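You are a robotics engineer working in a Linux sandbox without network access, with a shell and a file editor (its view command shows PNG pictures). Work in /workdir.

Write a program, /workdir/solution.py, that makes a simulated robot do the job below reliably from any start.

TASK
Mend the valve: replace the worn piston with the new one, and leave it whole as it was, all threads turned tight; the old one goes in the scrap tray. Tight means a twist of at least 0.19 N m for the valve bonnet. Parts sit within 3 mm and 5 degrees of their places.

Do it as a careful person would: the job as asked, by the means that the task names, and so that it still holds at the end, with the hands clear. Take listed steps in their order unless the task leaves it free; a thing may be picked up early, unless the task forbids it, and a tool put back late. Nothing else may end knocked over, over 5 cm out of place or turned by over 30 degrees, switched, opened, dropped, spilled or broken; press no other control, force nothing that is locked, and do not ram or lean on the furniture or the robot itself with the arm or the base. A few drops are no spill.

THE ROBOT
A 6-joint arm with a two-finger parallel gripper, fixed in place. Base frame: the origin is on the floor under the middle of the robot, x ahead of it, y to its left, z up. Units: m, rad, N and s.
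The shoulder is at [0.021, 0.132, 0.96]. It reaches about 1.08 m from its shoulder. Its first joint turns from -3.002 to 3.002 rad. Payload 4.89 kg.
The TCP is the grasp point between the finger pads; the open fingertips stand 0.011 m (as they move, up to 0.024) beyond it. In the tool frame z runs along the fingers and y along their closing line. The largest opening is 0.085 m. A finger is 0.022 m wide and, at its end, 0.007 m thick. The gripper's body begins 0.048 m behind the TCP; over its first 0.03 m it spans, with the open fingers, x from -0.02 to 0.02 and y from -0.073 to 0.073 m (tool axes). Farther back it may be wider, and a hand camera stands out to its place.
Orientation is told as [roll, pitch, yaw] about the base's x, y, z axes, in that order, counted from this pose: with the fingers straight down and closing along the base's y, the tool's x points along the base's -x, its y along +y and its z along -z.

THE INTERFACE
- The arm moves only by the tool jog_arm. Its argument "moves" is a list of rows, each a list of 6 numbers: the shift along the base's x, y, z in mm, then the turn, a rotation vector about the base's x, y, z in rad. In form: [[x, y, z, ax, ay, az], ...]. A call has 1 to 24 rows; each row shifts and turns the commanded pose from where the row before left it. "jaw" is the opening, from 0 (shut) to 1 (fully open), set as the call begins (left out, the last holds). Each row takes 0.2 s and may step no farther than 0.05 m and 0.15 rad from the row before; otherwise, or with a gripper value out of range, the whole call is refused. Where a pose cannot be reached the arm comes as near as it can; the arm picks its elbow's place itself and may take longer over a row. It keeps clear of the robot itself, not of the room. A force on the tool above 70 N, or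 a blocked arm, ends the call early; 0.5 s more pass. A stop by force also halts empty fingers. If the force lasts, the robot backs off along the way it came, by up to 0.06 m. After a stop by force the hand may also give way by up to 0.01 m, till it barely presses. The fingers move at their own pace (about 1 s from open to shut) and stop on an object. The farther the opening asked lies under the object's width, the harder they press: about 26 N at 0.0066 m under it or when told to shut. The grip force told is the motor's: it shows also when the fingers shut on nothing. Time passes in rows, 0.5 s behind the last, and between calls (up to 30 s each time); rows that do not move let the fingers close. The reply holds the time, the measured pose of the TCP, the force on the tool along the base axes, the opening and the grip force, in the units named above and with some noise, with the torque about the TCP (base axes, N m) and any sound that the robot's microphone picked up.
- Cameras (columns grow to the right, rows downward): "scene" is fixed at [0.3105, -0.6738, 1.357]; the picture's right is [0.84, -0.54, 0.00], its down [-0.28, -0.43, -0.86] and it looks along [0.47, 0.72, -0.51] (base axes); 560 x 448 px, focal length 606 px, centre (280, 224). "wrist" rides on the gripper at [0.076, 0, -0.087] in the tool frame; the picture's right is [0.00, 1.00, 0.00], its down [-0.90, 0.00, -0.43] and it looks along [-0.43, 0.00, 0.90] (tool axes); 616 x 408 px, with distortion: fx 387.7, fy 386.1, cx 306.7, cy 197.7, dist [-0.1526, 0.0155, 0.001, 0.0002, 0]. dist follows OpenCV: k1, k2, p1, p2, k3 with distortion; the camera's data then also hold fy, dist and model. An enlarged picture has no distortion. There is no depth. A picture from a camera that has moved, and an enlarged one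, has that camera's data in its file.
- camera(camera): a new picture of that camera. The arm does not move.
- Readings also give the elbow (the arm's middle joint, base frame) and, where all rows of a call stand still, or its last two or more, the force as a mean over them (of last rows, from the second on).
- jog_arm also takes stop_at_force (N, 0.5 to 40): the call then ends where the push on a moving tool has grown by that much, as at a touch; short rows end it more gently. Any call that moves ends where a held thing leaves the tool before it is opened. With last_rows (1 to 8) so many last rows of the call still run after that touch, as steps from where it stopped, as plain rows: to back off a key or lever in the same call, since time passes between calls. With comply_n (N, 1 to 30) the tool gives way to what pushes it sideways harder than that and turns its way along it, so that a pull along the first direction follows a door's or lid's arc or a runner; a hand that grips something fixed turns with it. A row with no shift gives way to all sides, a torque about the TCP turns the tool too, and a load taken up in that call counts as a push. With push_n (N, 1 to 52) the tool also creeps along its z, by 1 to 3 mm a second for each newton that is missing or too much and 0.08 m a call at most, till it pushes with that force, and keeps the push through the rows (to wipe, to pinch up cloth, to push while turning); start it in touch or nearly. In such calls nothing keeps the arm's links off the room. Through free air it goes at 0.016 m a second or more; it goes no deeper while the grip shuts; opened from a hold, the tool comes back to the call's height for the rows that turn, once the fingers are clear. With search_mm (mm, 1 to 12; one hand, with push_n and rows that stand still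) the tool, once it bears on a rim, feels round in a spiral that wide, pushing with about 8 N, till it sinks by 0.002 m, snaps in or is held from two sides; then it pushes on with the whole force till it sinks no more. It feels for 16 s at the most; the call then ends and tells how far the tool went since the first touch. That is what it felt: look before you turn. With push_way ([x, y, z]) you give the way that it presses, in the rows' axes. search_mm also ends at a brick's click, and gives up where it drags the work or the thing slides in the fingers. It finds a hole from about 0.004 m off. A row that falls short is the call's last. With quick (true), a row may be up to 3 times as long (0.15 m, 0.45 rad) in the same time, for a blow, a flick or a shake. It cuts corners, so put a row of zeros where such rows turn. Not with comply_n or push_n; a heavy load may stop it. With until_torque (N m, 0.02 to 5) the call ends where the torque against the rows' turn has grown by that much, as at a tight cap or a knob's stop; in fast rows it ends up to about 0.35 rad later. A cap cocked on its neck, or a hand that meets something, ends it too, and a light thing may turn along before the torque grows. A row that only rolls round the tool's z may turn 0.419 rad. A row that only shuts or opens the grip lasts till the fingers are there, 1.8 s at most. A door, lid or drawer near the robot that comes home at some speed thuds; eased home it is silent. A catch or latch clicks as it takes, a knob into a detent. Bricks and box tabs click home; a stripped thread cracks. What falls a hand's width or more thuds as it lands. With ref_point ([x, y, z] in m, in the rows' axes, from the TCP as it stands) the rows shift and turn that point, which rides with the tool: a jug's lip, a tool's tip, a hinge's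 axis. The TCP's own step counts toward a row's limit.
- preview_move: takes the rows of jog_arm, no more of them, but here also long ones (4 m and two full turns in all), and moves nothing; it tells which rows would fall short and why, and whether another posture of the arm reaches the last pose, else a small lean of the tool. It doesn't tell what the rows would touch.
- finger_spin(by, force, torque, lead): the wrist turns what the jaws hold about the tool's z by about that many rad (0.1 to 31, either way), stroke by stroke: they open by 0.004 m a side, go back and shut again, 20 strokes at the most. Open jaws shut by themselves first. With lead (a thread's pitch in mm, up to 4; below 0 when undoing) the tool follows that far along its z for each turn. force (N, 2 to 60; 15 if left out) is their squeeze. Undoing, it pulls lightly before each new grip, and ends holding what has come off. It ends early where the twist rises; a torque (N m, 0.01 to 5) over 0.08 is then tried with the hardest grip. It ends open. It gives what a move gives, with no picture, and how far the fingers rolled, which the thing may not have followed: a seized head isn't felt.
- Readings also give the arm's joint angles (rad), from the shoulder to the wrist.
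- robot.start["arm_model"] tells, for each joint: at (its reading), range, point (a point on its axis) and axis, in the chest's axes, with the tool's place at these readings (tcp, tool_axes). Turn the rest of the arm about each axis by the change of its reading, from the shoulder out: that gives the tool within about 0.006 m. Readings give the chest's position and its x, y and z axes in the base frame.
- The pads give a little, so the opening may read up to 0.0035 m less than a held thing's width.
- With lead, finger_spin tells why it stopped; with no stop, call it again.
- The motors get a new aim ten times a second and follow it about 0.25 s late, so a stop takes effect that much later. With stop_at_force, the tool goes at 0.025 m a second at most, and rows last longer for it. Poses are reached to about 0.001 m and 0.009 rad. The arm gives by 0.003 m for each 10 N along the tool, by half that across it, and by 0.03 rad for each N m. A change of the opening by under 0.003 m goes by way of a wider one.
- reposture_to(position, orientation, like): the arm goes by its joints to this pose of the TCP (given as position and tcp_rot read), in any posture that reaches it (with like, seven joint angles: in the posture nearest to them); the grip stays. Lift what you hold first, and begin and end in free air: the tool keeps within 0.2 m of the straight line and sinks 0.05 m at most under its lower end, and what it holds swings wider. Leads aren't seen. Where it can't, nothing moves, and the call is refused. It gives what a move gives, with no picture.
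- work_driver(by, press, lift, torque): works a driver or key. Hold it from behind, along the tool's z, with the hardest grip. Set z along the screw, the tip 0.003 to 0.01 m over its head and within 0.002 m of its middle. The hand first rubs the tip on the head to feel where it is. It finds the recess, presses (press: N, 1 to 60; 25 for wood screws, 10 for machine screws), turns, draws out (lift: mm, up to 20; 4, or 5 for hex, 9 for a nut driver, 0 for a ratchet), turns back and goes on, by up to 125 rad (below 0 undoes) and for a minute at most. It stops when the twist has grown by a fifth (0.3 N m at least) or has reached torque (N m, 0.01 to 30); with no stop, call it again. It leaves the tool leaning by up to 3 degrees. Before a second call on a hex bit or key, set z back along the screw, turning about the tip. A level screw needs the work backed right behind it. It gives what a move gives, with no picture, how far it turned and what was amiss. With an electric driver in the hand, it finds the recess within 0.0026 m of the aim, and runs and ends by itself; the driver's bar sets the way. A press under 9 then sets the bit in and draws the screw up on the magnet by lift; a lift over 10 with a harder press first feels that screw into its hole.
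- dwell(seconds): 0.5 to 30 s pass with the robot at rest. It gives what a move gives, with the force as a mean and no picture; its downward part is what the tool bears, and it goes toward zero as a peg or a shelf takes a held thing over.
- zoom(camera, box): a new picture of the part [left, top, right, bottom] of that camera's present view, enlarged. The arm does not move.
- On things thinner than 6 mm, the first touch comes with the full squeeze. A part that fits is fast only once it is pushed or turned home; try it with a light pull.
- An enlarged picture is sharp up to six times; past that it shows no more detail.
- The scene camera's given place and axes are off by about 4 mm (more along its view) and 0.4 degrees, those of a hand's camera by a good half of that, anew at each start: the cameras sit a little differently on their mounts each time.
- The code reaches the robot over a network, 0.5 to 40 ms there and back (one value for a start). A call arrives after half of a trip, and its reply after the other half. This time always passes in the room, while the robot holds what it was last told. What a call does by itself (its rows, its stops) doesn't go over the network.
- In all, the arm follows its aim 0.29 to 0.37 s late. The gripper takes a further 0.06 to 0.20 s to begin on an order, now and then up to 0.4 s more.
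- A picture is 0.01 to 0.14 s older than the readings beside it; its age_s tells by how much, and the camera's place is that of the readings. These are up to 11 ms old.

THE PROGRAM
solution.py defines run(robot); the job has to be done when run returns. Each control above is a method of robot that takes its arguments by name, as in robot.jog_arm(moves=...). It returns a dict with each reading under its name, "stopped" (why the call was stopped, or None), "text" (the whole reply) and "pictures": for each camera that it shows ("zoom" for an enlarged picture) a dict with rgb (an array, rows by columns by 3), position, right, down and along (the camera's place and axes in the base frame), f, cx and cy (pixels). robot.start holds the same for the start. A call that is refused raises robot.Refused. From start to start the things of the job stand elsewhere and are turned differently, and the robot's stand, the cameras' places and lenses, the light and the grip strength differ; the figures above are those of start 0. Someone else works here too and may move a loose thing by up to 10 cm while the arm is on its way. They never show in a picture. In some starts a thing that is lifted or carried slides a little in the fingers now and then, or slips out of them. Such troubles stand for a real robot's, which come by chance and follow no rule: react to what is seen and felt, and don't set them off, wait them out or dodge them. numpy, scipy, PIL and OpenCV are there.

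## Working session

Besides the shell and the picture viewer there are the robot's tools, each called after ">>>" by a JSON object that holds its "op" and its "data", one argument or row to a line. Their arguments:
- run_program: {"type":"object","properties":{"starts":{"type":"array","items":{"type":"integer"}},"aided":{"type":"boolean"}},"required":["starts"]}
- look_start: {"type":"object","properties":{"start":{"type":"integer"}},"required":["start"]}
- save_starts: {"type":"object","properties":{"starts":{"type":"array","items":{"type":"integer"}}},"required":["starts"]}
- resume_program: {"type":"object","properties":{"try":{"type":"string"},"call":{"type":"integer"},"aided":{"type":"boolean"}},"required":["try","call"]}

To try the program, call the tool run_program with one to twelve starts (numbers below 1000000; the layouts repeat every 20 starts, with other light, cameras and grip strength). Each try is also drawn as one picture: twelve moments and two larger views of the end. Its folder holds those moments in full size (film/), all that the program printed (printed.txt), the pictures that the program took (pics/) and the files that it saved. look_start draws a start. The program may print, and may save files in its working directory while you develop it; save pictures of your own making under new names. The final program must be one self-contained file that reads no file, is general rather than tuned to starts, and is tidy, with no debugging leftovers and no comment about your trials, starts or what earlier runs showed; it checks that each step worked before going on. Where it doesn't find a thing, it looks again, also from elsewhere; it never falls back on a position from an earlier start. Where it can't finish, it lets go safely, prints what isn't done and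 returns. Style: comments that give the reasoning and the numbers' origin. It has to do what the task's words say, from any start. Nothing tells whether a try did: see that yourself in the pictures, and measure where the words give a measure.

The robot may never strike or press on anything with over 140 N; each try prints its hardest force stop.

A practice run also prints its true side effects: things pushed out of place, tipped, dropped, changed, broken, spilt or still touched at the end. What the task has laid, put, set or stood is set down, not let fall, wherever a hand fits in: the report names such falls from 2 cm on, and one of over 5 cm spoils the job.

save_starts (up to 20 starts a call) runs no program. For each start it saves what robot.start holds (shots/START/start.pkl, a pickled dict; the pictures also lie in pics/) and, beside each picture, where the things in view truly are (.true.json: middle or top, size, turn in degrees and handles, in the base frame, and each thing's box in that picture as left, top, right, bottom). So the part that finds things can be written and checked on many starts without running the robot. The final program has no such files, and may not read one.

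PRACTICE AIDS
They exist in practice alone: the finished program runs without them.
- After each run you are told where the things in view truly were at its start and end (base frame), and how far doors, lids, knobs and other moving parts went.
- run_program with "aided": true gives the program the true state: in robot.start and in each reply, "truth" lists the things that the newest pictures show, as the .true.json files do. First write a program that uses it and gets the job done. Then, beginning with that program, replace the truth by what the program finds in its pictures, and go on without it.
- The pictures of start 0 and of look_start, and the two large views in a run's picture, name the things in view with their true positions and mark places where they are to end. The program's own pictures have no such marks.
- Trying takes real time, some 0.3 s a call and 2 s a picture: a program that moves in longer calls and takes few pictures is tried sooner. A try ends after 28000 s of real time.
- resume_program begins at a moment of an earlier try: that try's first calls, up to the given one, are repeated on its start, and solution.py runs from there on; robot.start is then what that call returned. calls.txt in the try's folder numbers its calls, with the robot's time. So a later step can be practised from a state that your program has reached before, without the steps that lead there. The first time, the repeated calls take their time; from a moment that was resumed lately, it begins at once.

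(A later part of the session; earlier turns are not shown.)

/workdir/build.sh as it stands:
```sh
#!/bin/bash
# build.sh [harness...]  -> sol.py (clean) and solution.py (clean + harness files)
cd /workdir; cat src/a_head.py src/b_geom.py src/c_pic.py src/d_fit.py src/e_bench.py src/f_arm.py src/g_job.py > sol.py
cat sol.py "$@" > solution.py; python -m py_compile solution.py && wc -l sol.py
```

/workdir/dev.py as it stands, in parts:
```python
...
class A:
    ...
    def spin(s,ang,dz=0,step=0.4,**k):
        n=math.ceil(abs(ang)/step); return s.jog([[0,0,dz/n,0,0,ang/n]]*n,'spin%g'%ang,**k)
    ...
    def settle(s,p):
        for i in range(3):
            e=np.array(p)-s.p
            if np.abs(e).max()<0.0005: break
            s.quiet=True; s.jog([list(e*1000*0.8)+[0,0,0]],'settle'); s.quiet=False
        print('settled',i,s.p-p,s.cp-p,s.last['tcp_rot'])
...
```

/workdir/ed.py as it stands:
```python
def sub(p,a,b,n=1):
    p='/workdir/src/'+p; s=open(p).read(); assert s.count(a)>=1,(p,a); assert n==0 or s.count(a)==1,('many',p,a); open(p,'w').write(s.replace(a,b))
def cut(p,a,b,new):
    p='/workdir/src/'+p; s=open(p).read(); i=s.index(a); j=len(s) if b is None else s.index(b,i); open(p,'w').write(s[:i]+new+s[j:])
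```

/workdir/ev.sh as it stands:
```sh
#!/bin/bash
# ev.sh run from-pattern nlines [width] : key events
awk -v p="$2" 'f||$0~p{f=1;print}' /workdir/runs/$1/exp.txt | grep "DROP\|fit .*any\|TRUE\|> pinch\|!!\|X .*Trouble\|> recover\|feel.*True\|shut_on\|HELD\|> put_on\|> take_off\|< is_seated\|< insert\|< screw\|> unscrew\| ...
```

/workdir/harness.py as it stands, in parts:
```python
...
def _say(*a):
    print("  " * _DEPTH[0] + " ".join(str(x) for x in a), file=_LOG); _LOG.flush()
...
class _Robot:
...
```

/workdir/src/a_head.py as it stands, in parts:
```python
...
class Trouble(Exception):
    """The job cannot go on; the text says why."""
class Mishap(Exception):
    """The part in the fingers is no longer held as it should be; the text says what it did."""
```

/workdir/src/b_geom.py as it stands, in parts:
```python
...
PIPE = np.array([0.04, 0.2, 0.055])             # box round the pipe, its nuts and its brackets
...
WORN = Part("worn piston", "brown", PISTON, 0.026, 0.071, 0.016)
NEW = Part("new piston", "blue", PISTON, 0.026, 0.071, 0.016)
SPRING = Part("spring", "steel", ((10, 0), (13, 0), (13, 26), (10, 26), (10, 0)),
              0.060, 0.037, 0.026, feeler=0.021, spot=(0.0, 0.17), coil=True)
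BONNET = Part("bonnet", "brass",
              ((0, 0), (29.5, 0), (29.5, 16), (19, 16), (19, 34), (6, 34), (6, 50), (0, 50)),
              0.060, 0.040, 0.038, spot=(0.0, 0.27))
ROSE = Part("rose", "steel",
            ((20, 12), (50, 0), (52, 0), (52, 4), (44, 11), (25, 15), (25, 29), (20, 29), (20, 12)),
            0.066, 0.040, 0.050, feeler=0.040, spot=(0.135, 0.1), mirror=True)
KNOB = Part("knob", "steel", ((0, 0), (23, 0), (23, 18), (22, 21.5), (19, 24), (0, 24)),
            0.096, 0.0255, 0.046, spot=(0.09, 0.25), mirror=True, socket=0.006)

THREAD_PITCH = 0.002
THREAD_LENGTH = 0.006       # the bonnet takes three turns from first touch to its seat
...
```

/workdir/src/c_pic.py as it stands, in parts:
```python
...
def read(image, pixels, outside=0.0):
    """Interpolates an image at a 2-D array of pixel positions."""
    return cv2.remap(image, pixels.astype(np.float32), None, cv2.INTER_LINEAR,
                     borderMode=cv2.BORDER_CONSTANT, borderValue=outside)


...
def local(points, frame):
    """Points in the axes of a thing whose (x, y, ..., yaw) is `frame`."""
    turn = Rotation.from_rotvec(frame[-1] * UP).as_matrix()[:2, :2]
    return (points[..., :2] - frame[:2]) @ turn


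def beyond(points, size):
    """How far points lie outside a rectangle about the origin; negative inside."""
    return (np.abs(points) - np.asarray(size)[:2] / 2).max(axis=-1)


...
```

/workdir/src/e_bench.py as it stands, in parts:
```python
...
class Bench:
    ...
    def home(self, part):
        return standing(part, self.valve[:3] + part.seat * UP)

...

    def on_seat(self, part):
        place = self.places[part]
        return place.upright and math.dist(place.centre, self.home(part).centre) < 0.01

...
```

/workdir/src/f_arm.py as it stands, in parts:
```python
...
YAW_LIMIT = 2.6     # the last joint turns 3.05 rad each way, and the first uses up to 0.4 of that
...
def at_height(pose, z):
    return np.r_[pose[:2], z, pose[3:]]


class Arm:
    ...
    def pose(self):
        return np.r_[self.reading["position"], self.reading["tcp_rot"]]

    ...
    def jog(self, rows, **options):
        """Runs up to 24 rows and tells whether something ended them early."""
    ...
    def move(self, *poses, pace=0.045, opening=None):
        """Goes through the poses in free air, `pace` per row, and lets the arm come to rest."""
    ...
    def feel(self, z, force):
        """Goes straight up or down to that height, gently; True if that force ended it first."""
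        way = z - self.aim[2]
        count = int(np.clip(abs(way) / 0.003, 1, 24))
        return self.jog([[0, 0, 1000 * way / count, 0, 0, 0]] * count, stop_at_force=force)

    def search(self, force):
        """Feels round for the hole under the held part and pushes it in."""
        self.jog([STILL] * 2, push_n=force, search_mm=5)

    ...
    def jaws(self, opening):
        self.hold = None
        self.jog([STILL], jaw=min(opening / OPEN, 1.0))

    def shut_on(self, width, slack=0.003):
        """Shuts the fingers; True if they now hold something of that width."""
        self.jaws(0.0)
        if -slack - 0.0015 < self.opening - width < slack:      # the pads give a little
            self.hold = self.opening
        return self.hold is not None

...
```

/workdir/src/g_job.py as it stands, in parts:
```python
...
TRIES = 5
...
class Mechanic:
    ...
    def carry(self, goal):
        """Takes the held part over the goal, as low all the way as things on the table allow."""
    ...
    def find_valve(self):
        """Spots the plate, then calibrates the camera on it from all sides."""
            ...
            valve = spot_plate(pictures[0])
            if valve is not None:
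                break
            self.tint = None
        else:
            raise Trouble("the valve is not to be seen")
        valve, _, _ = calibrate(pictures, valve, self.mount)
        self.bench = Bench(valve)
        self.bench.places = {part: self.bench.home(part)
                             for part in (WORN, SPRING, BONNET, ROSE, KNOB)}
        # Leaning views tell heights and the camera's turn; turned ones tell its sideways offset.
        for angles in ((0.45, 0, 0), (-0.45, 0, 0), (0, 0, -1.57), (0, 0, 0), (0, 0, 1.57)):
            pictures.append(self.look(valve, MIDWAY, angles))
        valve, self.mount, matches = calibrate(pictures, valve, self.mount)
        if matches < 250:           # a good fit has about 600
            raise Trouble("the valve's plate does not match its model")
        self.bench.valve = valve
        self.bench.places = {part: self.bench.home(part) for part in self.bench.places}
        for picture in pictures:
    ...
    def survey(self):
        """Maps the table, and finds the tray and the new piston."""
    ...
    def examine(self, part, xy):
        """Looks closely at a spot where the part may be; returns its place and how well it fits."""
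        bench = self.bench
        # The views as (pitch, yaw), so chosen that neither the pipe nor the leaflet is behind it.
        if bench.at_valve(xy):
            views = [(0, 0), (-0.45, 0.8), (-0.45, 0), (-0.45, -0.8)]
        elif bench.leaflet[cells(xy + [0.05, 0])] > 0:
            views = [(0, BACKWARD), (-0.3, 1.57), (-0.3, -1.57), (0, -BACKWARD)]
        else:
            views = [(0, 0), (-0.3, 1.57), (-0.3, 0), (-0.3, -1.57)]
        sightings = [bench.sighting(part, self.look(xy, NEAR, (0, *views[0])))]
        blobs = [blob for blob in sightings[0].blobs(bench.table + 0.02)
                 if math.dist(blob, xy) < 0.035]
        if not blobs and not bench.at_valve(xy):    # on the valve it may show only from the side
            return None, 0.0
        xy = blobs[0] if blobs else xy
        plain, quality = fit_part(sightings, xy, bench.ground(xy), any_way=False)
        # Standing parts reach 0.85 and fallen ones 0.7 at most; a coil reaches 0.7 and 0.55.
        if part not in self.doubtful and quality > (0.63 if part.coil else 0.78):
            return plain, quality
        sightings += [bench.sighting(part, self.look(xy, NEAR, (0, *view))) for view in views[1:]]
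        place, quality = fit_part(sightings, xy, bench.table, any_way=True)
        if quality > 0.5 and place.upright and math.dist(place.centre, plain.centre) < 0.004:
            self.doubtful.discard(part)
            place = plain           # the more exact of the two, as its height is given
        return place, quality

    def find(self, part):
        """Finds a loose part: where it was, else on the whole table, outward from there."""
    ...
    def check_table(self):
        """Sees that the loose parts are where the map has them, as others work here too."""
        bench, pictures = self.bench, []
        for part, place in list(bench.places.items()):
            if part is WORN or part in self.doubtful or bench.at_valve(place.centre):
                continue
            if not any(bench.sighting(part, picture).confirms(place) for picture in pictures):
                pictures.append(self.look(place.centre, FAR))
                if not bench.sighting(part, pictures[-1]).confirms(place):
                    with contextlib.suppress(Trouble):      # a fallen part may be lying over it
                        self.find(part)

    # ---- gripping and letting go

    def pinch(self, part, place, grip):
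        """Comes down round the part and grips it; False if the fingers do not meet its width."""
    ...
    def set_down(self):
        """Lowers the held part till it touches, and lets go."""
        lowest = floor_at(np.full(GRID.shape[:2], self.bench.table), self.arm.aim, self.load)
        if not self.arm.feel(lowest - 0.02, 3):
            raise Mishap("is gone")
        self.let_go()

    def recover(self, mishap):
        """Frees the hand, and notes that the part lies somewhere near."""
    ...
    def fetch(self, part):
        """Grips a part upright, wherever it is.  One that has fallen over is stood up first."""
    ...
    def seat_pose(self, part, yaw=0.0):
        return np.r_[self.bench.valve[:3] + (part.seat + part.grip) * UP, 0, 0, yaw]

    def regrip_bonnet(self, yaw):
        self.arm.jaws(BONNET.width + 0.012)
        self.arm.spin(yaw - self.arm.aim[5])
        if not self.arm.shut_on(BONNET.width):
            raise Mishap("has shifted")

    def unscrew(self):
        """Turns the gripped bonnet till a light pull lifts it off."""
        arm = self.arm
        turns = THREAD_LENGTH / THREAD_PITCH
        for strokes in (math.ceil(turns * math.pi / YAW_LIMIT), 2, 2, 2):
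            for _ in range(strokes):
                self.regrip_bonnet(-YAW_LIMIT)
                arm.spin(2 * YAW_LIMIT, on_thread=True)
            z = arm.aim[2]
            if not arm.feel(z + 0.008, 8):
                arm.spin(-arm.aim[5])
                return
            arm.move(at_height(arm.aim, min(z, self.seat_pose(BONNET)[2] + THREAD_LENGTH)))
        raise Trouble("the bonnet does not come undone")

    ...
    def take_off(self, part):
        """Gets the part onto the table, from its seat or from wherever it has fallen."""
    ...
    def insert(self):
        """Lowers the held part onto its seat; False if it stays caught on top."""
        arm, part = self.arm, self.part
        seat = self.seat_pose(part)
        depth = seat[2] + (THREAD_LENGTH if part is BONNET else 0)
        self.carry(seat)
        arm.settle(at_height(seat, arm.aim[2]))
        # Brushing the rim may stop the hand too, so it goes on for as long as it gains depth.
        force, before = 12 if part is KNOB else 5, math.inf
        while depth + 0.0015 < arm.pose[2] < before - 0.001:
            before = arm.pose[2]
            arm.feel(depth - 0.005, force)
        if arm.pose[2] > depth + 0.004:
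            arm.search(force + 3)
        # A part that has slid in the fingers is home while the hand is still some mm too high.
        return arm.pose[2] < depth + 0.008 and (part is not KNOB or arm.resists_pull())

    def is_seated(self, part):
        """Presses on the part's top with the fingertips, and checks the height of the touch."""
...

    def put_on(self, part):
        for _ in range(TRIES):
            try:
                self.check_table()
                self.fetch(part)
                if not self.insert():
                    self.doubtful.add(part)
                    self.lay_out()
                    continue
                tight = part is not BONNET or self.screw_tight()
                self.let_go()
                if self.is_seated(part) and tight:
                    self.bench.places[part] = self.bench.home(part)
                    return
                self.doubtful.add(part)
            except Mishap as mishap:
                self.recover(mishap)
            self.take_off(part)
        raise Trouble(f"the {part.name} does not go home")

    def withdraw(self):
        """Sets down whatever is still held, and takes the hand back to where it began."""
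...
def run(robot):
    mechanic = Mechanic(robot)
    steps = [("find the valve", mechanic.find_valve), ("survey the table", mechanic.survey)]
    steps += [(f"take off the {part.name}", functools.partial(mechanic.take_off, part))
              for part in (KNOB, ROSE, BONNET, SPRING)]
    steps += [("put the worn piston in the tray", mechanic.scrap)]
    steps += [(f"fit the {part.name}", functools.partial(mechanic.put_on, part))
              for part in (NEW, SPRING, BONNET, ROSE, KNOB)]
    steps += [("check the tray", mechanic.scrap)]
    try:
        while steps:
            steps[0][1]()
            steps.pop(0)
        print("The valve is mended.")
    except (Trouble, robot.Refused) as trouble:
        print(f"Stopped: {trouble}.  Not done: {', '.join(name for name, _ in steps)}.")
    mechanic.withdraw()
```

```bash
cd /workdir && cat > nat2.py <<'EOF'
import sys,re,glob,numpy as np
np.set_printoptions(precision=3,suppress=True)
n=0
for d in sorted(glob.glob('runs/0*_*')):
  if d[5:8]<sys.argv[1]: continue
  try: L=open(d+'/exp.txt').read().split('\n')
  except Exception: continue
  V=None
  for i,l in enumerate(L):
    if l.strip().startswith('calibrate'): V=np.array(re.search(r'\[([^\]]*)\]',l).group(1).replace(',',' ').split(),float)
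    if V is not None and ('> recover slipped' in l or '> after_slip' in l):
        pre=L[max(0,i-7):i]
        if any('DROP' in p for p in pre): continue
        x=[p.strip() for p in pre if p.strip().startswith('X')]
        if not x: continue
        st=[p.strip() for p in L[:i] if p.startswith('> ')][-1]
        m=re.search(r't([\d.]+) p\[([^\]]*)\]',x[0]); p=np.array(m.group(2).split(),float)
        g=[q for q in L[:i] if '< shut_on' in q][-1]; mg=re.search(r't([\d.]+) p\[([^\]]*)\]',g); pg=np.array(mg.group(2).split(),float)
        res=''
        for q in L[i:]:
            f=re.search(r'< find = P\(\[([^\]]*)\] tilt (\d+)',q)
            if f: res=f"-> {np.array(f.group(1).split(),float)-V[:3]} {f.group(2)}"; break
        print(d[5:],st[2:18],x[0].split()[1],np.round(p[:3]-V[:3],3),'dt %.0f'%(float(m.group(1))-float(mg.group(1))),'d %.3f dz %.3f'%(np.linalg.norm(p[:3]-pg[:3]),p[2]-pg[2]),res)
EOF
python nat2.py 012 | cut -c1-150
```

```text
014_start1 put_on bonnet carry [-0.002 -0.004  0.139] dt 4 d 0.232 dz 0.099 -> [-0.215  0.021  0.024] 0
014_start15 take_off bonnet carry [-0.133  0.16   0.052] dt 12 d 0.215 dz -0.052 -> [-0.109  0.11   0.023] 0
014_start7 put_on new pisto carry [-0.033  0.003  0.154] dt 2 d 0.119 dz 0.083 -> [-0.104  0.062  0.02 ] 91
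014_start8 put_on bonnet search [0.002 0.003 0.122] dt 22 d 0.258 dz 0.082 
014_start9 put_on spring carry [-0.032  0.     0.14 ] dt 3 d 0.156 dz 0.103 
015_start4 take_off knob carry [-0.086  0.001  0.117] dt 6 d 0.086 dz -0.003 -> [-0.182 -0.06   0.012] 2
015_start4 put_on new pisto carry [-0.091 -0.111  0.082] dt 4 d 0.109 dz 0.011 -> [-0.121 -0.134  0.02 ] 90
015_start7 put_on bonnet carry [-0.049  0.039  0.135] dt 5 d 0.180 dz 0.096 -> [-0.085  0.061  0.023] 0
015_start7 put_on rose carry [-0.121  0.041  0.064] dt 6 d 0.283 dz 0.025 -> [-0.12   0.098  0.013] 0
015_start8 put_on spring carry [-0.072  0.017  0.094] dt 3 d 0.054 dz 0.050 -> [-0.072  0.028  0.013] 7
015_start9 scrap carry [-0.054 -0.136  0.119] dt 8 d 0.148 dz 0.022 -> [-0.127 -0.075  0.02 ] 90
016_start102 take_off bonnet carry [-0.132  0.157  0.058] dt 14 d 0.210 dz -0.046 -> [-0.127  0.157  0.023] 0
016_start104 scrap carry [ 0.045 -0.223  0.119] dt 10 d 0.229 dz 0.022 -> [ 0.055 -0.157  0.03 ] 1
016_start105 put_on rose carry [-0.136  0.28   0.052] dt 2 d 0.011 dz 0.011 -> [-0.136  0.28   0.013] 0
016_start105 put_on rose carry [-0.078  0.001  0.155] dt 7 d 0.308 dz 0.115 -> [-0.114  0.019  0.013] 0
016_start106 take_off rose carry [-0.136  0.23   0.052] dt 11 d 0.273 dz -0.054 -> [-0.132  0.194  0.013] 1
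016_start107 put_on rose carry [-0.12   0.172  0.052] dt 4 d 0.109 dz 0.012 -> [-0.119  0.234  0.013] 0
016_start111 take_off knob carry [-0.095  0.058  0.039] dt 7 d 0.139 dz -0.083 -> [-0.075  0.104  0.016] 12
016_start111 take_off rose carry [-0.121  0.076  0.051] dt 8 d 0.153 dz -0.054 -> [-0.121  0.025  0.013] 0
019_start119 take_off bonnet carry [-0.135  0.159  0.058] dt 4 d 0.052 dz 0.018 -> [-0.133  0.159  0.025] 0
019_start119 put_on spring carry [-0.022  0.001  0.135] dt 5 d 0.159 dz 0.099 -> [-0.076  0.011  0.013] 7
024_start4 put_on spring carry [0.069 0.009 0.101] dt 6 d 0.189 dz 0.064 -> [0.084 0.041 0.013] 0
024_start9 scrap carry [ 0.047 -0.195  0.117] dt 9 d 0.203 dz 0.021 -> [ 0.066 -0.185  0.02 ] 90
024_start9 put_on bonnet carry [-0.003  0.269  0.06 ] dt 8 d 0.251 dz 0.015 -> [-0.001  0.269  0.025] 0
024_start9 put_on knob feel [-0.09   0.252  0.046] dt 6 d 0.032 dz 0.020 -> [-0.095  0.246  0.012] 0
025_start1 take_off knob carry [-0.017  0.201  0.047] dt 10 d 0.216 dz -0.076 -> [-0.006  0.203  0.012] 0
025_start1 scrap feel [0.001 0.    0.135] dt 3 d 0.038 dz 0.038 -> [0.    0.    0.057] 0
025_start11 take_off bonnet feel [0.137 0.071 0.059] dt 3 d 0.032 dz 0.032 -> [0.141 0.075 0.019] 123
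025_start11 scrap feel [-0.    -0.     0.128] dt 3 d 0.031 dz 0.031 -> [0.    0.    0.057] 0
025_start7 take_off bonnet carry [-0.089  0.175  0.075] dt 4 d 0.037 dz 0.037 -> [-0.098  0.182  0.019] 120
025_start9 put_on new pisto carry [-0.054 -0.146  0.085] dt 5 d 0.129 dz 0.013 -> [-0.072 -0.143  0.02 ] 90
027_start200 scrap carry [ 0.012 -0.281  0.119] dt 10 d 0.282 dz 0.022 -> [-0.084 -0.198  0.021] 88
027_start208 take_off knob carry [0.017 0.001 0.147] dt 4 d 0.030 dz 0.025 -> [0.    0.    0.108] 0
027_start208 take_off knob carry [0.025 0.198 0.047] dt 8 d 0.213 dz -0.075 -> [0.053 0.199 0.012] 0
027_start208 put_on spring carry [0.081 0.054 0.049] dt 5 d 0.144 dz 0.012 -> [0.074 0.125 0.013] 0
027_start209 take_off rose carry [-0.128  0.035  0.066] dt 8 d 0.139 dz -0.041 -> [-0.111  0.01   0.014] 0
027_start209 put_on bonnet carry [0.006 0.001 0.14 ] dt 8 d 0.288 dz 0.100 -> [ 0.086 -0.013  0.024] 0
027_start209 put_on knob carry [0.077 0.141 0.041] dt 5 d 0.194 dz 0.015 -> [0.009 0.17  0.012] 0
032_start7 take_off rose carry [-0.139  0.351  0.122] dt 8 d 0.180 dz 0.081 -> [-0.151  0.251  0.015] 177
033_start11 take_off rose carry [-0.142  0.085  0.125] dt 6 d 0.128 dz 0.088 -> [-0.139  0.056  0.014] 180
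033_start11 take_off rose carry [-0.14   0.154  0.119] dt 8 d 0.178 dz 0.081 -> [-0.138  0.023  0.014] 179
033_start11 take_off rose carry [ 0.121 -0.031  0.078] dt 4 d 0.039 dz 0.039 -> [0.116 0.018 0.014] 180
033_start15 take_off rose carry [-0.126  0.272  0.077] dt 3 d 0.040 dz 0.039 -> [-0.114  0.357  0.023] 47
033_start8 take_off rose carry [-0.124  0.359  0.118] dt 8 d 0.159 dz 0.076 -> [-0.133  0.276  0.016] 174
033_start8 take_off rose carry [-0.127  0.335  0.127] dt 6 d 0.102 dz 0.089 -> [-0.139  0.271  0.016] 175
033_start8 take_off rose carry [-0.134  0.315  0.096] dt 3 d 0.060 dz 0.060 -> [-0.079  0.238  0.012] 0
033_start8 take_off rose carry [-0.142  0.277  0.079] dt 3 d 0.042 dz 0.042 -> [-0.133  0.334  0.014] 180
034_start11 take_off rose carry [-0.135  0.103  0.052] dt 7 d 0.128 dz 0.012 -> [-0.076  0.262  0.012] 0
036_start1 take_off knob carry [0.091 0.038 0.083] dt 6 d 0.106 dz -0.038 -> [ 0.075 -0.038  0.023] 83
036_start1 take_off knob feel [ 0.08  -0.047  0.106] dt 6 d 0.068 dz 0.068 -> [0.093 0.007 0.011] 179
036_start1 take_off knob carry [-0.109  0.236  0.053] dt 6 d 0.030 dz 0.026 -> [-0.129  0.225  0.011] 178
036_start11 take_off rose carry [-0.129  0.038  0.061] dt 8 d 0.142 dz -0.045 -> [-0.101  0.013  0.014] 0
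036_start8 take_off rose feel [-0.144 -0.214  0.071] dt 3 d 0.032 dz 0.032 -> [-0.145 -0.218  0.014] 0
037_start9 put_on rose carry [-0.082  0.163  0.059] dt 5 d 0.084 dz 0.018 -> [-0.122  0.132  0.014] 0
038_start301 take_off bonnet carry [-0.     0.     0.139] dt 10 d 0.035 dz 0.034 -> [0.    0.    0.085] 0
038_start301 scrap carry [-0.144  0.284  0.119] dt 3 d 0.047 dz 0.047 -> [-0.145  0.332  0.02 ] 89
038_start301 put_on spring carry [0.079 0.023 0.077] dt 6 d 0.169 dz 0.039 -> [0.085 0.07  0.013] 0
038_start302 take_off spring carry [0.036 0.171 0.05 ] dt 8 d 0.181 dz -0.047 -> [0.089 0.11  0.013] 0
038_start302 scrap carry [ 0.061 -0.088  0.084] dt 4 d 0.047 dz 0.047 -> [ 0.072 -0.079  0.031] 0
038_start302 put_on spring carry [0.086 0.107 0.049] dt 5 d 0.109 dz 0.013 -> [0.049 0.14  0.013] 0
038_start303 scrap carry [-0.001  0.     0.154] dt 5 d 0.057 dz 0.057 -> [0.    0.    0.057] 0
039_start303 take_off bonnet carry [0.064 0.056 0.111] dt 12 d 0.088 dz 0.008 -> [0.076 0.07  0.019] 127
039_start303 take_off bonnet carry [0.001 0.271 0.058] dt 6 d 0.176 dz 0.017 -> [-0.009  0.269  0.025] 0
039_start303 put_on worn pist carry [0.059 0.09  0.118] dt 6 d 0.147 dz 0.047 -> [0.036 0.199 0.02 ] 90
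040_start4 take_off knob carry [-0.108  0.219  0.056] dt 3 d 0.021 dz 0.021 -> [-0.108  0.227  0.023] 92
040_start8 take_off bonnet carry [0.036 0.222 0.058] dt 15 d 0.230 dz -0.051 -> [0.079 0.153 0.025] 0
040_start9 take_off spring carry [0.001 0.174 0.049] dt 10 d 0.180 dz -0.048 -> [0.012 0.176 0.013] 0
040_start9 put_on spring carry [ 0.005 -0.     0.139] dt 8 d 0.200 dz 0.102 -> [0.103 0.051 0.012] 90
```

```bash
cd /workdir && cat > bon_t.py <<'EOF'
def run(robot):
    m = Mechanic(_Robot(robot))
    try:
        m.find_valve(); m.survey()
        for part in (KNOB, ROSE): m.take_off(part)
        m.fetch(BONNET); a = m.arm; top = m.seat_pose(BONNET) + [0, 0, THREAD_LENGTH, 0, 0, 0]
        for k in range(6):
            try:
                a.move(at_height(top, top[2] + 0.012)); a.settle(a.aim.copy())
                a.jaws(0.05); m.part = None; _say("DROP", k)
                a.move(top); a.settle(top); a.shut_on(0.038)
                if k % 3 == 0:
                    if not a.feel(top[2] + 0.008, 8): _say("FREE at once"); continue
                    a.move(top)
                for s in range(4):
                    m.regrip_bonnet(-YAW_LIMIT)
                    if k % 3 == 1 and not a.feel(top[2] + 0.008, 8): _say("FREE after regrip"); break
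                    a.move(at_height(a.aim, top[2] + 0.003))
                    zs = []
                    for j in range(6):
                        a.spin(2 * YAW_LIMIT / 6); zs.append((round(1000 * (a.pose[2] - top[2]), 1), a.reading["ft_force"][2]))
                    _say("STROKE", k, s, [(float(x), y) for x, y in zs])
                    if not a.feel(top[2] + 0.010, 8): _say("FREE"); break
                    a.move(at_height(a.aim, top[2]))
                a.spin(-a.aim[5])
            except Mishap: _say("mishap")
        print("ok")
    except Exception: _say(_tb.format_exc()); print(_tb.format_exc()[-70:])
EOF
./build.sh harness.py bon_t.py
```

```text
1568 sol.py
```

>>> {"op": "run_program", "data": {
  "starts": [0,2],
  "aided": true
}}

```text
start 0: the program ran to its end; ended at 348 s after 221 calls; force stops 0; side effects: fv bonnet is still touched; picture: runs/041_start0/film.png
truly, at the start (base frame, m): new piston middle [0.694, -0.01, 0.771], turned 69.0 degrees; chrome rose middle [0.79, 0.1, 0.821], turned -90.0 degrees; push knob middle [0.79, 0.1, 0.848], turned -90.0 degrees; scrap top [0.782, -0.239, 0.744], turned -145.0 degrees
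truly, at the end (base frame, m): new piston middle [0.694, -0.01, 0.771], turned 69.0 degrees; chrome rose middle [0.655, 0.202, 0.754], turned -90.0 degrees; valve bonnet middle [0.791, 0.1, 0.841], turned 40.0 degrees; push knob middle [0.701, 0.351, 0.752], turned -90.0 degrees; scrap top [0.782, -0.239, 0.744], turned -145.0 degrees; valve leaflet middle [1.036, 0.092, 0.873], turned -89.0 degrees; scrap tray middle [0.782, -0.239, 0.757], turned -145.0 degrees
ok

start 2: the program ran to its end; ended at 312 s after 203 calls; force stops 0; side effects: fv bonnet is still touched; picture: runs/041_start2/film.png
truly, at the start (base frame, m): new piston middle [0.619, -0.257, 0.771], turned -77.0 degrees; chrome rose middle [0.79, -0.1, 0.821], turned -90.0 degrees; push knob middle [0.79, -0.1, 0.848], turned -90.0 degrees; scrap top [0.799, -0.346, 0.744], turned -92.0 degrees
truly, at the end (base frame, m): new piston middle [0.619, -0.257, 0.771], turned -77.0 degrees; chrome rose middle [0.654, 0.001, 0.754], turned -90.0 degrees; valve bonnet middle [0.791, -0.1, 0.841], turned 43.0 degrees; scrap top [0.799, -0.346, 0.744], turned -92.0 degrees; valve leaflet middle [1.02, -0.148, 0.873], turned -89.0 degrees; scrap tray middle [0.799, -0.346, 0.757], turned -92.0 degrees
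ok
```

```bash
cd /workdir && for r in runs/041_*; do awk '/DROP/{f=1} f' $r/exp.txt | grep "DROP\|FREE\|STROKE\|feel\|!!\|mishap" | sed 's/  */ /g' | cut -c1-150; done
```

```text
DROP 0
< feel 0.8547 8 = True | t173.9 p[ 0.7905 0.0998 0.8478 0.003 -0.009 0.005 ] o0.0379 F[0.2, -0.4, -0.5] Tz-0.01
STROKE 0 0 [(1.2, -1.4), (1.2, -1.8), (1.1, -1.0), (1.2, -0.3), (1.4, -2.8), (1.7, -2.1)]
< feel 0.8567 8 = False | t191.7 p[ 0.7908 0.1018 0.8551 0. -0.002 2.602 ] o0.0372 F[0.0, -0.6, -1.9] Tz0.0
FREE
DROP 1
< feel 0.8547 8 = True | t207.8 p[ 0.7911 0.1005 0.8465 0. -0.002 -2.597 ] o0.0376 F[-1.4, 0.2, 2.1] Tz0.0
STROKE 1 0 [(3.3, -1.0), (2.4, -2.9), (3.6, -2.4), (2.8, -1.1), (2.8, -2.1), (2.9, -2.7)]
< feel 0.8567 8 = False | t218.3 p[0.7908 0.1002 0.8571 0.003 0.004 2.595 ] o0.0376 F[0.3, 0.0, -2.0] Tz0.0
FREE
DROP 2
STROKE 2 0 [(3.1, -1.9), (3.2, -1.6), (2.8, -2.6), (2.7, -1.1), (2.9, -2.0), (2.8, -2.0)]
< feel 0.8567 8 = False | t244.9 p[ 0.7902 0.1007 0.8564 -0.002 -0.004 2.595 ] o0.0377 F[0.4, 0.3, -1.9] Tz-0.01
FREE
DROP 3
< feel 0.8547 8 = True | t256.1 p[0.7901 0.0999 0.8468 0. 0.002 0.005 ] o0.0378 F[-0.4, 0.5, -0.3] Tz0.03
STROKE 3 0 [(2.0, -1.6), (2.6, -1.8), (3.3, -0.5), (3.2, -0.4), (2.9, 1.1), (2.1, -1.6)]
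< feel 0.8567 8 = True | t273.6 p[ 0.7893 0.1006 0.8488 0.004 -0.003 2.599 ] o0.0371 F[-4.5, -3.2, 1.5] Tz0.0
STROKE 3 1 [(3.3, -2.8), (2.5, -1.3), (2.0, -2.2), (3.3, -0.2), (4.1, 1.0), (3.5, 0.8)]
< feel 0.8567 8 = False | t291.9 p[0.7911 0.1016 0.8568 0.002 0. 2.599 ] o0.0371 F[0.6, -0.1, -1.5] Tz0.01
FREE
DROP 4
< feel 0.8547 8 = True | t309.6 p[ 0.7899 0.0998 0.8463 -0.002 -0.002 -2.602 ] o0.0377 F[0.6, -0.5, 0.3] Tz-0.02
STROKE 4 0 [(2.9, -1.9), (2.4, -2.7), (2.1, -2.0), (2.2, -1.0), (1.7, -2.2), (2.4, -1.4)]
< feel 0.8567 8 = False | t320.1 p[0.7899 0.0994 0.856 0. 0.002 2.595 ] o0.0377 F[0.0, -0.5, -2.3] Tz0.0
FREE
DROP 5
STROKE 5 0 [(2.6, -2.1), (2.3, -2.1), (2.3, -2.6), (2.9, -1.6), (1.8, -3.0), (2.0, -2.0)]
< feel 0.8567 8 = False | t345.8 p[ 0.7902 0.0997 0.8561 0.002 -0.005 2.593 ] o0.0379 F[0.2, -0.4, -2.3] Tz0.03
FREE
DROP 0
< feel 0.8546 8 = True | t163.8 p[ 0.7904 -0.1 0.8466 -0.005 0.005 -0.002 ] o0.0375 F[-0.3, 0.4, -0.4] Tz-0.01
STROKE 0 0 [(3.0, -2.5), (3.2, -2.8), (3.2, -2.1), (2.9, -1.8), (2.3, -0.3), (3.1, -1.4)]
< feel 0.8566 8 = False | t179.8 p[ 0.7902 -0.0988 0.8561 0.002 0.003 2.597 ] o0.0372 F[-0.1, 0.2, -2.6] Tz0.02
FREE
DROP 1
< feel 0.8546 8 = True | t195.5 p[ 0.7895 -0.1003 0.8463 -0.005 0. -2.602 ] o0.0374 F[-1.2, -0.5, 0.4] Tz0.02
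STROKE 1 0 [(3.0, -1.3), (3.2, -1.8), (3.1, -1.8), (2.3, -1.9), (2.3, -2.0), (2.7, -2.0)]
< feel 0.8566 8 = False | t205.7 p[ 0.7897 -0.1006 0.8564 0. -0.002 2.599 ] o0.0374 F[0.7, -0.2, -1.9] Tz-0.04
FREE
DROP 2
STROKE 2 0 [(2.7, -2.1), (3.0, -1.6), (3.2, -1.7), (3.1, -2.0), (3.0, -1.8), (3.1, -1.6)]
< feel 0.8566 8 = False | t229.5 p[ 0.7907 -0.0994 0.8573 0. 0.003 2.599 ] o0.0377 F[0.6, -0.2, -2.5] Tz-0.02
FREE
DROP 3
< feel 0.8546 8 = True | t239.6 p[ 0.7905 -0.1 0.8472 0.001 -0.004 -0.005 ] o0.0376 F[-1.0, 0.9, 0.4] Tz0.0
STROKE 3 0 [(2.4, -2.0), (2.3, -2.4), (2.5, -2.3), (2.2, -2.1), (2.5, -0.9), (2.4, -3.2)]
< feel 0.8566 8 = False | t255.9 p[ 0.7895 -0.0985 0.8561 -0.003 0.002 2.6 ] o0.0372 F[0.5, 0.3, -1.1] Tz0.0
FREE
DROP 4
< feel 0.8546 8 = True | t273.8 p[ 0.7902 -0.0998 0.8473 -0.005 -0.003 -2.599 ] o0.0378 F[-1.3, -0.5, 0.2] Tz-0.01
STROKE 4 0 [(2.9, -1.4), (2.7, -2.2), (2.2, -1.8), (3.0, -1.6), (2.7, -1.7), (2.8, -2.0)]
< feel 0.8566 8 = False | t284.0 p[ 0.7906 -0.0998 0.8566 0.002 -0.002 2.597 ] o0.0378 F[0.3, -1.0, -1.7] Tz0.01
FREE
DROP 5
STROKE 5 0 [(2.9, -1.9), (2.8, -2.3), (2.0, -2.1), (2.7, -1.7), (2.9, -2.7), (2.2, -1.4)]
< feel 0.8566 8 = False | t310.0 p[ 0.7906 -0.1 0.8566 -0.002 -0.002 2.594 ] o0.0378 F[-0.1, -0.2, -2.2] Tz-0.02
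FREE
```

```bash
cd /workdir && python - <<'EOF'
from ed import *
cut('g_job.py','''        turns = THREAD_LENGTH / THREAD_PITCH
''','''        raise Trouble("the bonnet does not come undone")''','''        needed = math.ceil(THREAD_LENGTH / THREAD_PITCH * math.pi / YAW_LIMIT)
        for stroke in range(1, needed + TRIES + 1):
            self.regrip_bonnet(-YAW_LIMIT)
            if stroke > needed:     # the thread's start may hold on unless pulled; 3 mm give 10 N
                arm.jog([[0, 0, 3, 0, 0, 0]])
            arm.spin(2 * YAW_LIMIT, on_thread=True)
            if stroke < needed:
                continue
            if not arm.feel(arm.aim[2] + 0.008, 8):
                arm.spin(-arm.aim[5])
                return
            arm.move(at_height(arm.aim, self.seat_pose(BONNET)[2] + THREAD_LENGTH))
''')
sub('b_geom.py','feeler=0.040','feeler=0.044')
sub('b_geom.py','''mirror=True, socket=0.006)
''','''mirror=True, socket=0.006)
STACK = (NEW, SPRING, BONNET, ROSE, KNOB)       # the mended valve, from the bottom up
''')
sub('e_bench.py','''    def on_seat(self, part):
''','''    def in_pipe(self, point):
        return beyond(local(point, self.valve), PIPE) < -0.005 and point[2] < self.table + PIPE[2]

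    def under_rose(self, part):
        """Whether the part lies so near the valve that lifting it would take the rose along."""
        offset = self.places[part].centre - self.valve[:3]
        return (self.on_seat(ROSE) and offset[2] < ROSE.seat
                and math.hypot(*offset[:2]) < ROSE.radius + part.radius + 0.015)

    def on_seat(self, part):
''')
sub('g_job.py','''        if quality > 0.5 and place.upright and''','''        if bench.in_pipe(place.centre):     # the pipe's grey brackets can pass for steel
            return None, 0.0
        if quality > 0.5 and place.upright and''')
sub('g_job.py','''                self.find(part)
            place, seated =''','''                self.find(part)
            if bench.under_rose(part):
                self.take_off(ROSE)
                continue
            place, seated =''')
sub('g_job.py','''    def put_on(self, part):
        for _ in range(TRIES):
            try:
''','''    def put_on(self, part):
        """Fits the part and checks it; if anything is amiss, lays it out and begins anew."""
        below = dict(zip(STACK[1:], STACK)).get(part)
        for attempt in range(TRIES):
            # The part's fall, or picking it up again, may have unseated the one below it.
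            if attempt and below and not (self.bench.on_seat(below) and self.is_seated(below)):
                self.doubtful.add(below)
                self.put_on(below)
            try:
''')
sub('g_job.py','''        self.bench.places = {part: self.bench.home(part)
                             for part in (WORN, SPRING, BONNET, ROSE, KNOB)}
''','''        self.bench.places = {part: self.bench.home(part) for part in (WORN, *STACK[1:])}
''')
sub('g_job.py','''              for part in (KNOB, ROSE, BONNET, SPRING)]''','''              for part in reversed(STACK[1:])]''')
sub('g_job.py','''functools.partial(mechanic.put_on, part))
              for part in (NEW, SPRING, BONNET, ROSE, KNOB)]''','''functools.partial(mechanic.put_on, part)) for part in STACK]''')
EOF
awk 'length > 100 {print FILENAME":"FNR": "length": "$0}' src/*.py; ./build.sh; grep -n "def check_table" -A14 src/g_job.py
```

```text
1589 sol.py
249:    def check_table(self):
250-        """Sees that the loose parts are where the map has them, as others work here too."""
251-        bench, pictures = self.bench, []
252-        for part, place in list(bench.places.items()):
253-            if part is WORN or part in self.doubtful or bench.at_valve(place.centre):
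254-                continue
255-            if not any(bench.sighting(part, picture).confirms(place) for picture in pictures):
256-                pictures.append(self.look(place.centre, FAR))
257-                if not bench.sighting(part, pictures[-1]).confirms(place):
258-                    with contextlib.suppress(Trouble):      # a fallen part may be lying over it
259-                        self.find(part)
260-
261-    # ---- gripping and letting go
262-
263-    def pinch(self, part, place, grip):
```

```bash
cd /workdir && python - <<'EOF'
from ed import *
sub('g_job.py','''            if bench.under_rose(part):
''','''            if part is KNOB and bench.under_rose(part):
''')
sub('g_job.py','''        """Lowers the held part onto its seat; False if it stays caught on top."""
        arm, part = self.arm, self.part
''','''        """Lowers the held part onto its seat; False if it catches or one below it is missing."""
        arm, part = self.arm, self.part
        if not all(map(self.bench.on_seat, STACK[:STACK.index(part)])):
            return False
''')
EOF
cat > under_t.py <<'EOF'
def run(robot):
    m = Mechanic(_Robot(robot)); rng = np.random.default_rng(int(np.asarray(robot.start["pictures"]["scene"]["rgb"]).sum()))
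    try:
        m.find_valve(); m.survey()
        for part in (KNOB, ROSE): m.take_off(part)
        _say("NOROSE", m.is_seated(ROSE))
        a = m.arm
        for k in range(2):
            try:
                m.fetch(BONNET); a.move(m.seat_pose(BONNET) + [0.002, 0.003 * k, 0.038, 0, 0, 0]); a.jaws(0.05); _say("DROP bonnet"); raise Mishap("slipped")
            except Mishap as e: m.recover(e)
        m.take_off(BONNET); m.put_on(BONNET)
        m.fetch(KNOB); s = rng.choice([-1, 1])
        m.carry(np.r_[m.bench.valve[:2] + [s * rng.uniform(0.056, 0.08), rng.uniform(-0.03, 0.03)], 0, 0, 0, 0]); m.set_down(); m.doubtful.add(KNOB)
        m.put_on(ROSE); m.put_on(KNOB); m.withdraw()
        print("ok")
    except Exception: _say(_tb.format_exc()); print(_tb.format_exc()[-70:])
EOF
./build.sh harness.py under_t.py
```

```text
1591 sol.py
```

>>> {"op": "run_program", "data": {
  "starts": [0,2,6,13],
  "aided": true
}}

```text
start 0: the program ran to its end; ended at 1129 s after 510 calls; force stops 0; side effects: none; picture: runs/042_start0/film.png
truly, at the start (base frame, m): new piston middle [0.694, -0.01, 0.771], turned 69.0 degrees; chrome rose middle [0.79, 0.1, 0.821], turned -90.0 degrees; push knob middle [0.79, 0.1, 0.848], turned -90.0 degrees; scrap top [0.782, -0.239, 0.744], turned -145.0 degrees
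truly, at the end (base frame, m): new piston middle [0.694, -0.01, 0.771], turned 69.0 degrees; valve spring middle [0.79, 0.1, 0.813], turned -91.0 degrees; chrome rose middle [0.655, 0.201, 0.754], turned -90.0 degrees; valve bonnet middle [0.803, 0.104, 0.833], turned 1.0 degrees; push knob middle [0.7, 0.352, 0.752], turned -90.0 degrees; worn piston middle [0.79, 0.1, 0.797], turned -89.0 degrees; scrap top [0.782, -0.239, 0.744], turned -145.0 degrees; valve leaflet middle [1.036, 0.092, 0.873], turned -89.0 degrees; scrap tray middle [0.782, -0.239, 0.757], turned -145.0 degrees
the bonnet slipped
the bonnet slipped
 cannot be gripped")
<run_path>.Trouble: the bonnet cannot be gripped

start 2: the program ran to its end; ended at 984 s after 502 calls; force stops 0; side effects: none; picture: runs/042_start2/film.png
truly, at the start (base frame, m): new piston middle [0.619, -0.257, 0.771], turned -77.0 degrees; chrome rose middle [0.79, -0.1, 0.821], turned -90.0 degrees; push knob middle [0.79, -0.1, 0.848], turned -90.0 degrees; scrap top [0.799, -0.346, 0.744], turned -92.0 degrees
truly, at the end (base frame, m): new piston middle [0.619, -0.257, 0.771], turned -77.0 degrees; valve spring middle [0.79, -0.1, 0.813], turned -96.0 degrees; chrome rose middle [0.655, 0.001, 0.754], turned -90.0 degrees; valve bonnet middle [0.789, 0.176, 0.765], turned 168.0 degrees; push knob middle [0.699, 0.15, 0.752], turned -90.0 degrees; worn piston middle [0.79, -0.1, 0.797], turned -90.0 degrees; scrap top [0.799, -0.346, 0.744], turned -92.0 degrees; valve leaflet middle [1.02, -0.148, 0.873], turned -89.0 degrees
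the bonnet slipped
the bonnet slipped
e} does not go home")
<run_path>.Trouble: the bonnet does not go home

start 6: the program ran to its end; ended at 1103 s after 547 calls; force stops 0; side effects: none; picture: runs/042_start6/film.png
truly, at the start (base frame, m): new piston middle [0.781, -0.023, 0.771], turned -118.0 degrees; chrome rose middle [0.89, 0.05, 0.821], turned -90.0 degrees; push knob middle [0.89, 0.05, 0.848], turned -90.0 degrees; scrap top [0.853, -0.173, 0.744], turned -96.0 degrees
truly, at the end (base frame, m): new piston middle [0.781, -0.023, 0.771], turned -118.0 degrees; valve spring middle [0.891, 0.05, 0.813], turned -93.0 degrees; chrome rose middle [0.757, 0.151, 0.754], turned -90.0 degrees; valve bonnet middle [0.885, 0.322, 0.765], turned 162.0 degrees; push knob middle [0.802, 0.3, 0.752], turned -90.0 degrees; worn piston middle [0.89, 0.05, 0.797], turned -90.0 degrees; scrap top [0.853, -0.173, 0.744], turned -96.0 degrees; valve leaflet middle [1.14, 0.152, 0.873], turned -84.0 degrees
the bonnet slipped
the bonnet slipped
e} does not go home")
<run_path>.Trouble: the bonnet does not go home

start 13: the program ran to its end; ended at 802 s after 426 calls; force stops 0; side effects: none; picture: runs/042_start13/film.png
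truly, at the start (base frame, m): new piston middle [0.69, -0.22, 0.771], turned -83.0 degrees; chrome rose middle [0.74, -0.05, 0.821], turned -90.0 degrees; push knob middle [0.74, -0.05, 0.848], turned -90.0 degrees; scrap top [0.79, -0.32, 0.744], turned -90.0 degrees; scrap tray middle [0.79, -0.32, 0.757], turned -90.0 degrees
truly, at the end (base frame, m): new piston middle [0.69, -0.22, 0.771], turned -83.0 degrees; valve spring middle [0.74, -0.051, 0.813], turned -91.0 degrees; chrome rose middle [0.606, 0.05, 0.754], turned -90.0 degrees; valve bonnet middle [0.742, 0.221, 0.765], turned 98.0 degrees; push knob middle [0.65, 0.201, 0.752], turned -90.0 degrees; worn piston middle [0.74, -0.05, 0.797], turned -90.0 degrees; scrap top [0.79, -0.32, 0.744], turned -90.0 degrees; valve leaflet middle [0.99, -0.099, 0.873], turned -97.0 degrees
the bonnet slipped
standing the bonnet up
the bonnet slipped
e} does not go home")
<run_path>.Trouble: the bonnet does not go home
```

```bash
cd /workdir && for r in runs/042_*; do echo $r; grep "DROP\|NOROSE\|feel 0.8[5-9].* 8 =\|^ *> take_off\|^ *> put_on\|< is_seated\|< insert\|X .*Trouble" $r/exp.txt | sed 's/  */ /g; s/| t.*//' | tr -d '\n' | cut -c1-900; echo; grep "feel 0.85[0-9]* 5" $r/exp.txt | sed 's/  */ /g' | cut -c1-110; done
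```

```text
runs/042_start0
> take_off knob < feel 0.8621 8 = False > take_off rose< is_seated = False NOROSE False < feel 0.8540 8 = False DROP bonnet < feel 0.8618 8 = True  < feel 0.8592 8 = False DROP bonnet> take_off bonnet X fetch Trouble('the bonnet cannot be gripped') X take_off Trouble('the bonnet cannot be gripped') 

 < feel 0.8511 5 = False | t114.0 p[ 0.7908 0.1006 0.8508 -0.003 0.004 0. ] o0.0446 F[-0.5, -0.6, 0.2] Tz0.01
runs/042_start13
> take_off knob < feel 0.8625 8 = False > take_off rose< is_seated = False NOROSE False < feel 0.8557 8 = False DROP bonnetDROP bonnet> take_off bonnet < feel 0.8610 8 = True  < feel 0.8597 8 = False > put_on bonnet < insert = False  < is_seated = True  < insert = False  < is_seated = True  < insert = False  < is_seated = True  < insert = False  < is_seated = True  < insert = False X put_on Trouble('the bonnet does not go home') 

 < feel 0.8516 5 = False | t109.6 p[ 0.742 -0.0504 0.8531 -0.002 0. 0. ] o0.0446 F[0.4, 0.1, 0.0] Tz0.01
runs/042_start2
> take_off knob < feel 0.8621 8 = False > take_off rose< is_seated = False NOROSE False < feel 0.8553 8 = False DROP bonnet < feel 0.8620 8 = True  < feel 0.8593 8 = False DROP bonnet> take_off bonnet < feel 0.8633 8 = True  < feel 0.8593 8 = False > put_on bonnet < insert = False  < is_seated = True  < insert = False  < is_seated = True  < insert = False  < is_seated = True  < insert = False  < is_seated = True  < insert = False X put_on Trouble('the bonnet does not go home') 

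 < feel 0.8511 5 = False | t105.7 p[ 0.7897 -0.0997 0.8507 0.002 0. 0.003 ] o0.0447 F[-0.2, 0.1, 0.0] Tz0.0
runs/042_start6
> take_off knob < feel 0.8621 8 = False > take_off rose< is_seated = False NOROSE False < feel 0.8555 8 = False DROP bonnet < feel 0.8582 8 = True  < feel 0.8592 8 = False DROP bonnet> take_off bonnet < feel 0.8594 8 = True  < feel 0.8592 8 = False > put_on bonnet < insert = False  < is_seated = True  < insert = False  < is_seated = True  < insert = False  < is_seated = True  < insert = False  < is_seated = True  < insert = False X put_on Trouble('the bonnet does not go home') 

 < feel 0.8511 5 = False | t107.3 p[ 0.8909 0.05 0.8511 0.002 -0.002 0.003 ] o0.044 F[-0.5, 1.4, 0.1] Tz-0.03
```

```bash
cd /workdir && ./ev.sh 042_start0 "> take_off bonnet" 30; echo; ./ev.sh 025_start7 "DROP bonnet" 14; echo;  ./ev.sh 042_start13 "DROP bonnet" 9; echo; ./ev.sh 040_start16 "DROP bonnet" 9
```

```text
> take_off bonnet
 fit bonnet 4 any P([0.8046 0.1044 0.832 ] tilt 23 head 17) q 0.39
 fit bonnet 4 any P([0.8041 0.1042 0.8323] tilt 25 head 17) q 0.17
 fit bonnet 4 any P([0.8047 0.1043 0.832 ] tilt 23 head 18) q 0.40
 > pinch bonnet G([0.79 0.1 0.847 0. 0. 0. ] w0.038 end None c0.0)
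 < shut_on 0.0380 0.0030 = False t527 p[ 0.7899 0.1008 0.848 -0.003 0.001 0.007 ] o0.0502 F[0.7, 2.3, 4.7] Tz0.03
 fit bonnet 4 any P([0.8039 0.1068 0.8323] tilt 22 head 29) q 0.41
 fit bonnet 4 any P([0.8037 0.1065 0.8322] tilt 25 head 30) q 0.18
 fit bonnet 4 any P([0.8039 0.1066 0.8327] tilt 22 head 29) q 0.41
 > pinch bonnet G([0.79 0.1 0.847 0. 0. 1.57 ] w0.038 end None c0.0)
 < feel 0.8466 8 = True t682 p[ 0.7908 0.1005 0.8531 -0.01 0.002 1.573 ] o0.063 F[2.3, 1.5, 0.7] Tz0.0
 fit bonnet 4 any P([0.8057 0.1081 0.8313] tilt 30 head 28) q 0.45
 fit bonnet 4 any P([0.8054 0.108 0.8314] tilt 28 head 29) q 0.17
 fit bonnet 4 any P([0.8056 0.1083 0.8315] tilt 29 head 28) q 0.45
 > pinch bonnet G([ 0.79 0.1 0.847 0. 0. -0.8 ] w0.038 end None c0.0)
 < shut_on 0.0380 0.0030 = False t831 p[ 0.7951 0.1059 0.8547 0.033 -0.002 -0.799 ] o0.0479 F[16.5, 18.8, 26.8] Tz-0.09
 fit bonnet 4 any P([0.8029 0.1053 0.8324] tilt 23 head 24) q 0.40
 fit bonnet 4 any P([0.8026 0.1053 0.8323] tilt 23 head 28) q 0.17
 fit bonnet 4 any P([0.8029 0.1053 0.8324] tilt 22 head 25) q 0.40
 > pinch bonnet G([0.79 0.1 0.847 0. 0. 0.8 ] w0.038 end None c0.0)
 < shut_on 0.0380 0.0030 = False t985 p[ 0.7902 0.0994 0.8486 0.002 -0.003 0.806 ] o0.0493 F[-0.1, -0.3, 4.6] Tz0.06
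 fit bonnet 4 any P([0.8036 0.1041 0.8323] tilt 23 head 15) q 0.39
 fit bonnet 4 any P([0.8033 0.1039 0.8322] tilt 24 head 15) q 0.17
 fit bonnet 4 any P([0.8037 0.1042 0.832 ] tilt 22 head 17) q 0.39
 X fetch Trouble('the bonnet cannot be gripped') t1128 p[ 0.7474 0.146 0.8968 0.002 -0.449 -0.804 ] o0.0853 F[0.7, 0.2, 0.3] Tz-0.01
X take_off Trouble('the bonnet cannot be gripped') t1128 p[ 0.7474 0.146 0.8968 0.002 -0.449 -0.804 ] o0.0853 F[0.7, 0.2, 0.3] Tz-0.01

 DROP bonnet row 0 of 24 V+ [0.029 0.005 0.138]
 > recover slipped
 fit bonnet 4 any P([ 0.8039 -0.1051 0.8258] tilt 23 head -142) q 0.34
 fit bonnet 4 any P([ 0.8117 -0.093 0.8031] tilt 133 head 54) q 0.30
 > pinch bonnet G([ 0.79 -0.1 0.847 0. 0. 0. ] w0.038 end None c0.0)
 !! ['stopped in row 1: the held thing left the tool'] t450 p[ 0.7904 -0.0998 0.8452 0.003 0.003 0.005 ] o0.0248 F[-0.2, -0.1, 1.1] Tz0.03
 < shut_on 0.0380 0.0030 = False t450 p[ 0.7904 -0.0998 0.8452 0.003 0.003 0.005 ] o0.0248 F[-0.2, -0.1, 1.1] Tz0.03
 fit bonnet 4 any P([ 0.8044 -0.1037 0.7761] tilt 32 head -3) q 0.00
 fit bonnet 4 any P([ 0.8891 -0.1044 0.7652] tilt 164 head 2) q 0.80
 TRUE bonnet err mm [ 4.1 -0.4 0.2] tilt 180 yaw -65.0
 > pinch bonnet G([ 0.879 -0.102 0.791 0. -0.524 -0.491] w0.060 end [1.08 1.57] c1.9)
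 < shut_on 0.0604 0.0030 = True t533 p[ 0.8794 -0.1024 0.7918 -0.003 -0.522 -0.492 ] o0.0586 F[-0.3, -0.3, 2.5] Tz-0.04
 HELD bonnet [-0.1 -6. 6.8] tilt 86
 < feel 0.7563 3 = True t548 p[0.711 0.1085 0.7753 0.002 1.084 1.573 ] o0.0586 F[0.8, -0.5, 0.4] Tz-0.01

DROP bonnet
> recover slipped
 fit bonnet 4 any P([ 0.7533 -0.0528 0.7773] tilt 32 head -3) q 0.00
 fit bonnet 4 any P([ 0.8627 -0.0595 0.7604] tilt 121 head 160) q 0.82
 TRUE bonnet err mm [-0.3 -0.5 0.4] tilt 123 yaw -69.0
 > pinch bonnet G([ 0.865 -0.06 0.774 0. -0.175 -0.34 ] w0.059 end [1.08 1.57] c0.8)
 < shut_on 0.0590 0.0030 = True t231 p[ 0.865 -0.0606 0.7743 0.002 -0.181 -0.339 ] o0.0587 F[0.1, 0.4, 0.3] Tz0.0
 HELD bonnet [-0.1 -7.9 0.7] tilt 51
 < feel 0.7610 3 = True t243 p[0.5725 0.1999 0.78 0.019 1.084 1.588 ] o0.0587 F[-0.4, 0.7, 0.5] Tz-0.05

 DROP bonnet on [0.006 0.014 0.14 ]
 > recover slipped
 > take_off bonnet
 fit bonnet 4 any P([ 0.8536 -0.0519 0.7789] tilt 32 head 10) q 0.00
 fit bonnet 4 any P([0.9223 0.0244 0.7602] tilt 120 head -74) q 0.82
 TRUE bonnet err mm [ 0.3 -0.6 0.2] tilt 122 yaw -119.0
 > pinch bonnet G([ 0.926 0.013 0.77 0. -0.175 1.851] w0.038 end [1.08 1.57] c1.0)
 < shut_on 0.0384 0.0030 = True t1129 p[ 0.926 0.0129 0.7694 0. -0.179 1.848 ] o0.0378 F[0.8, 0.4, -0.1] Tz0.01
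 HELD bonnet [ 0.1 -6.8 0.9] tilt 49
```

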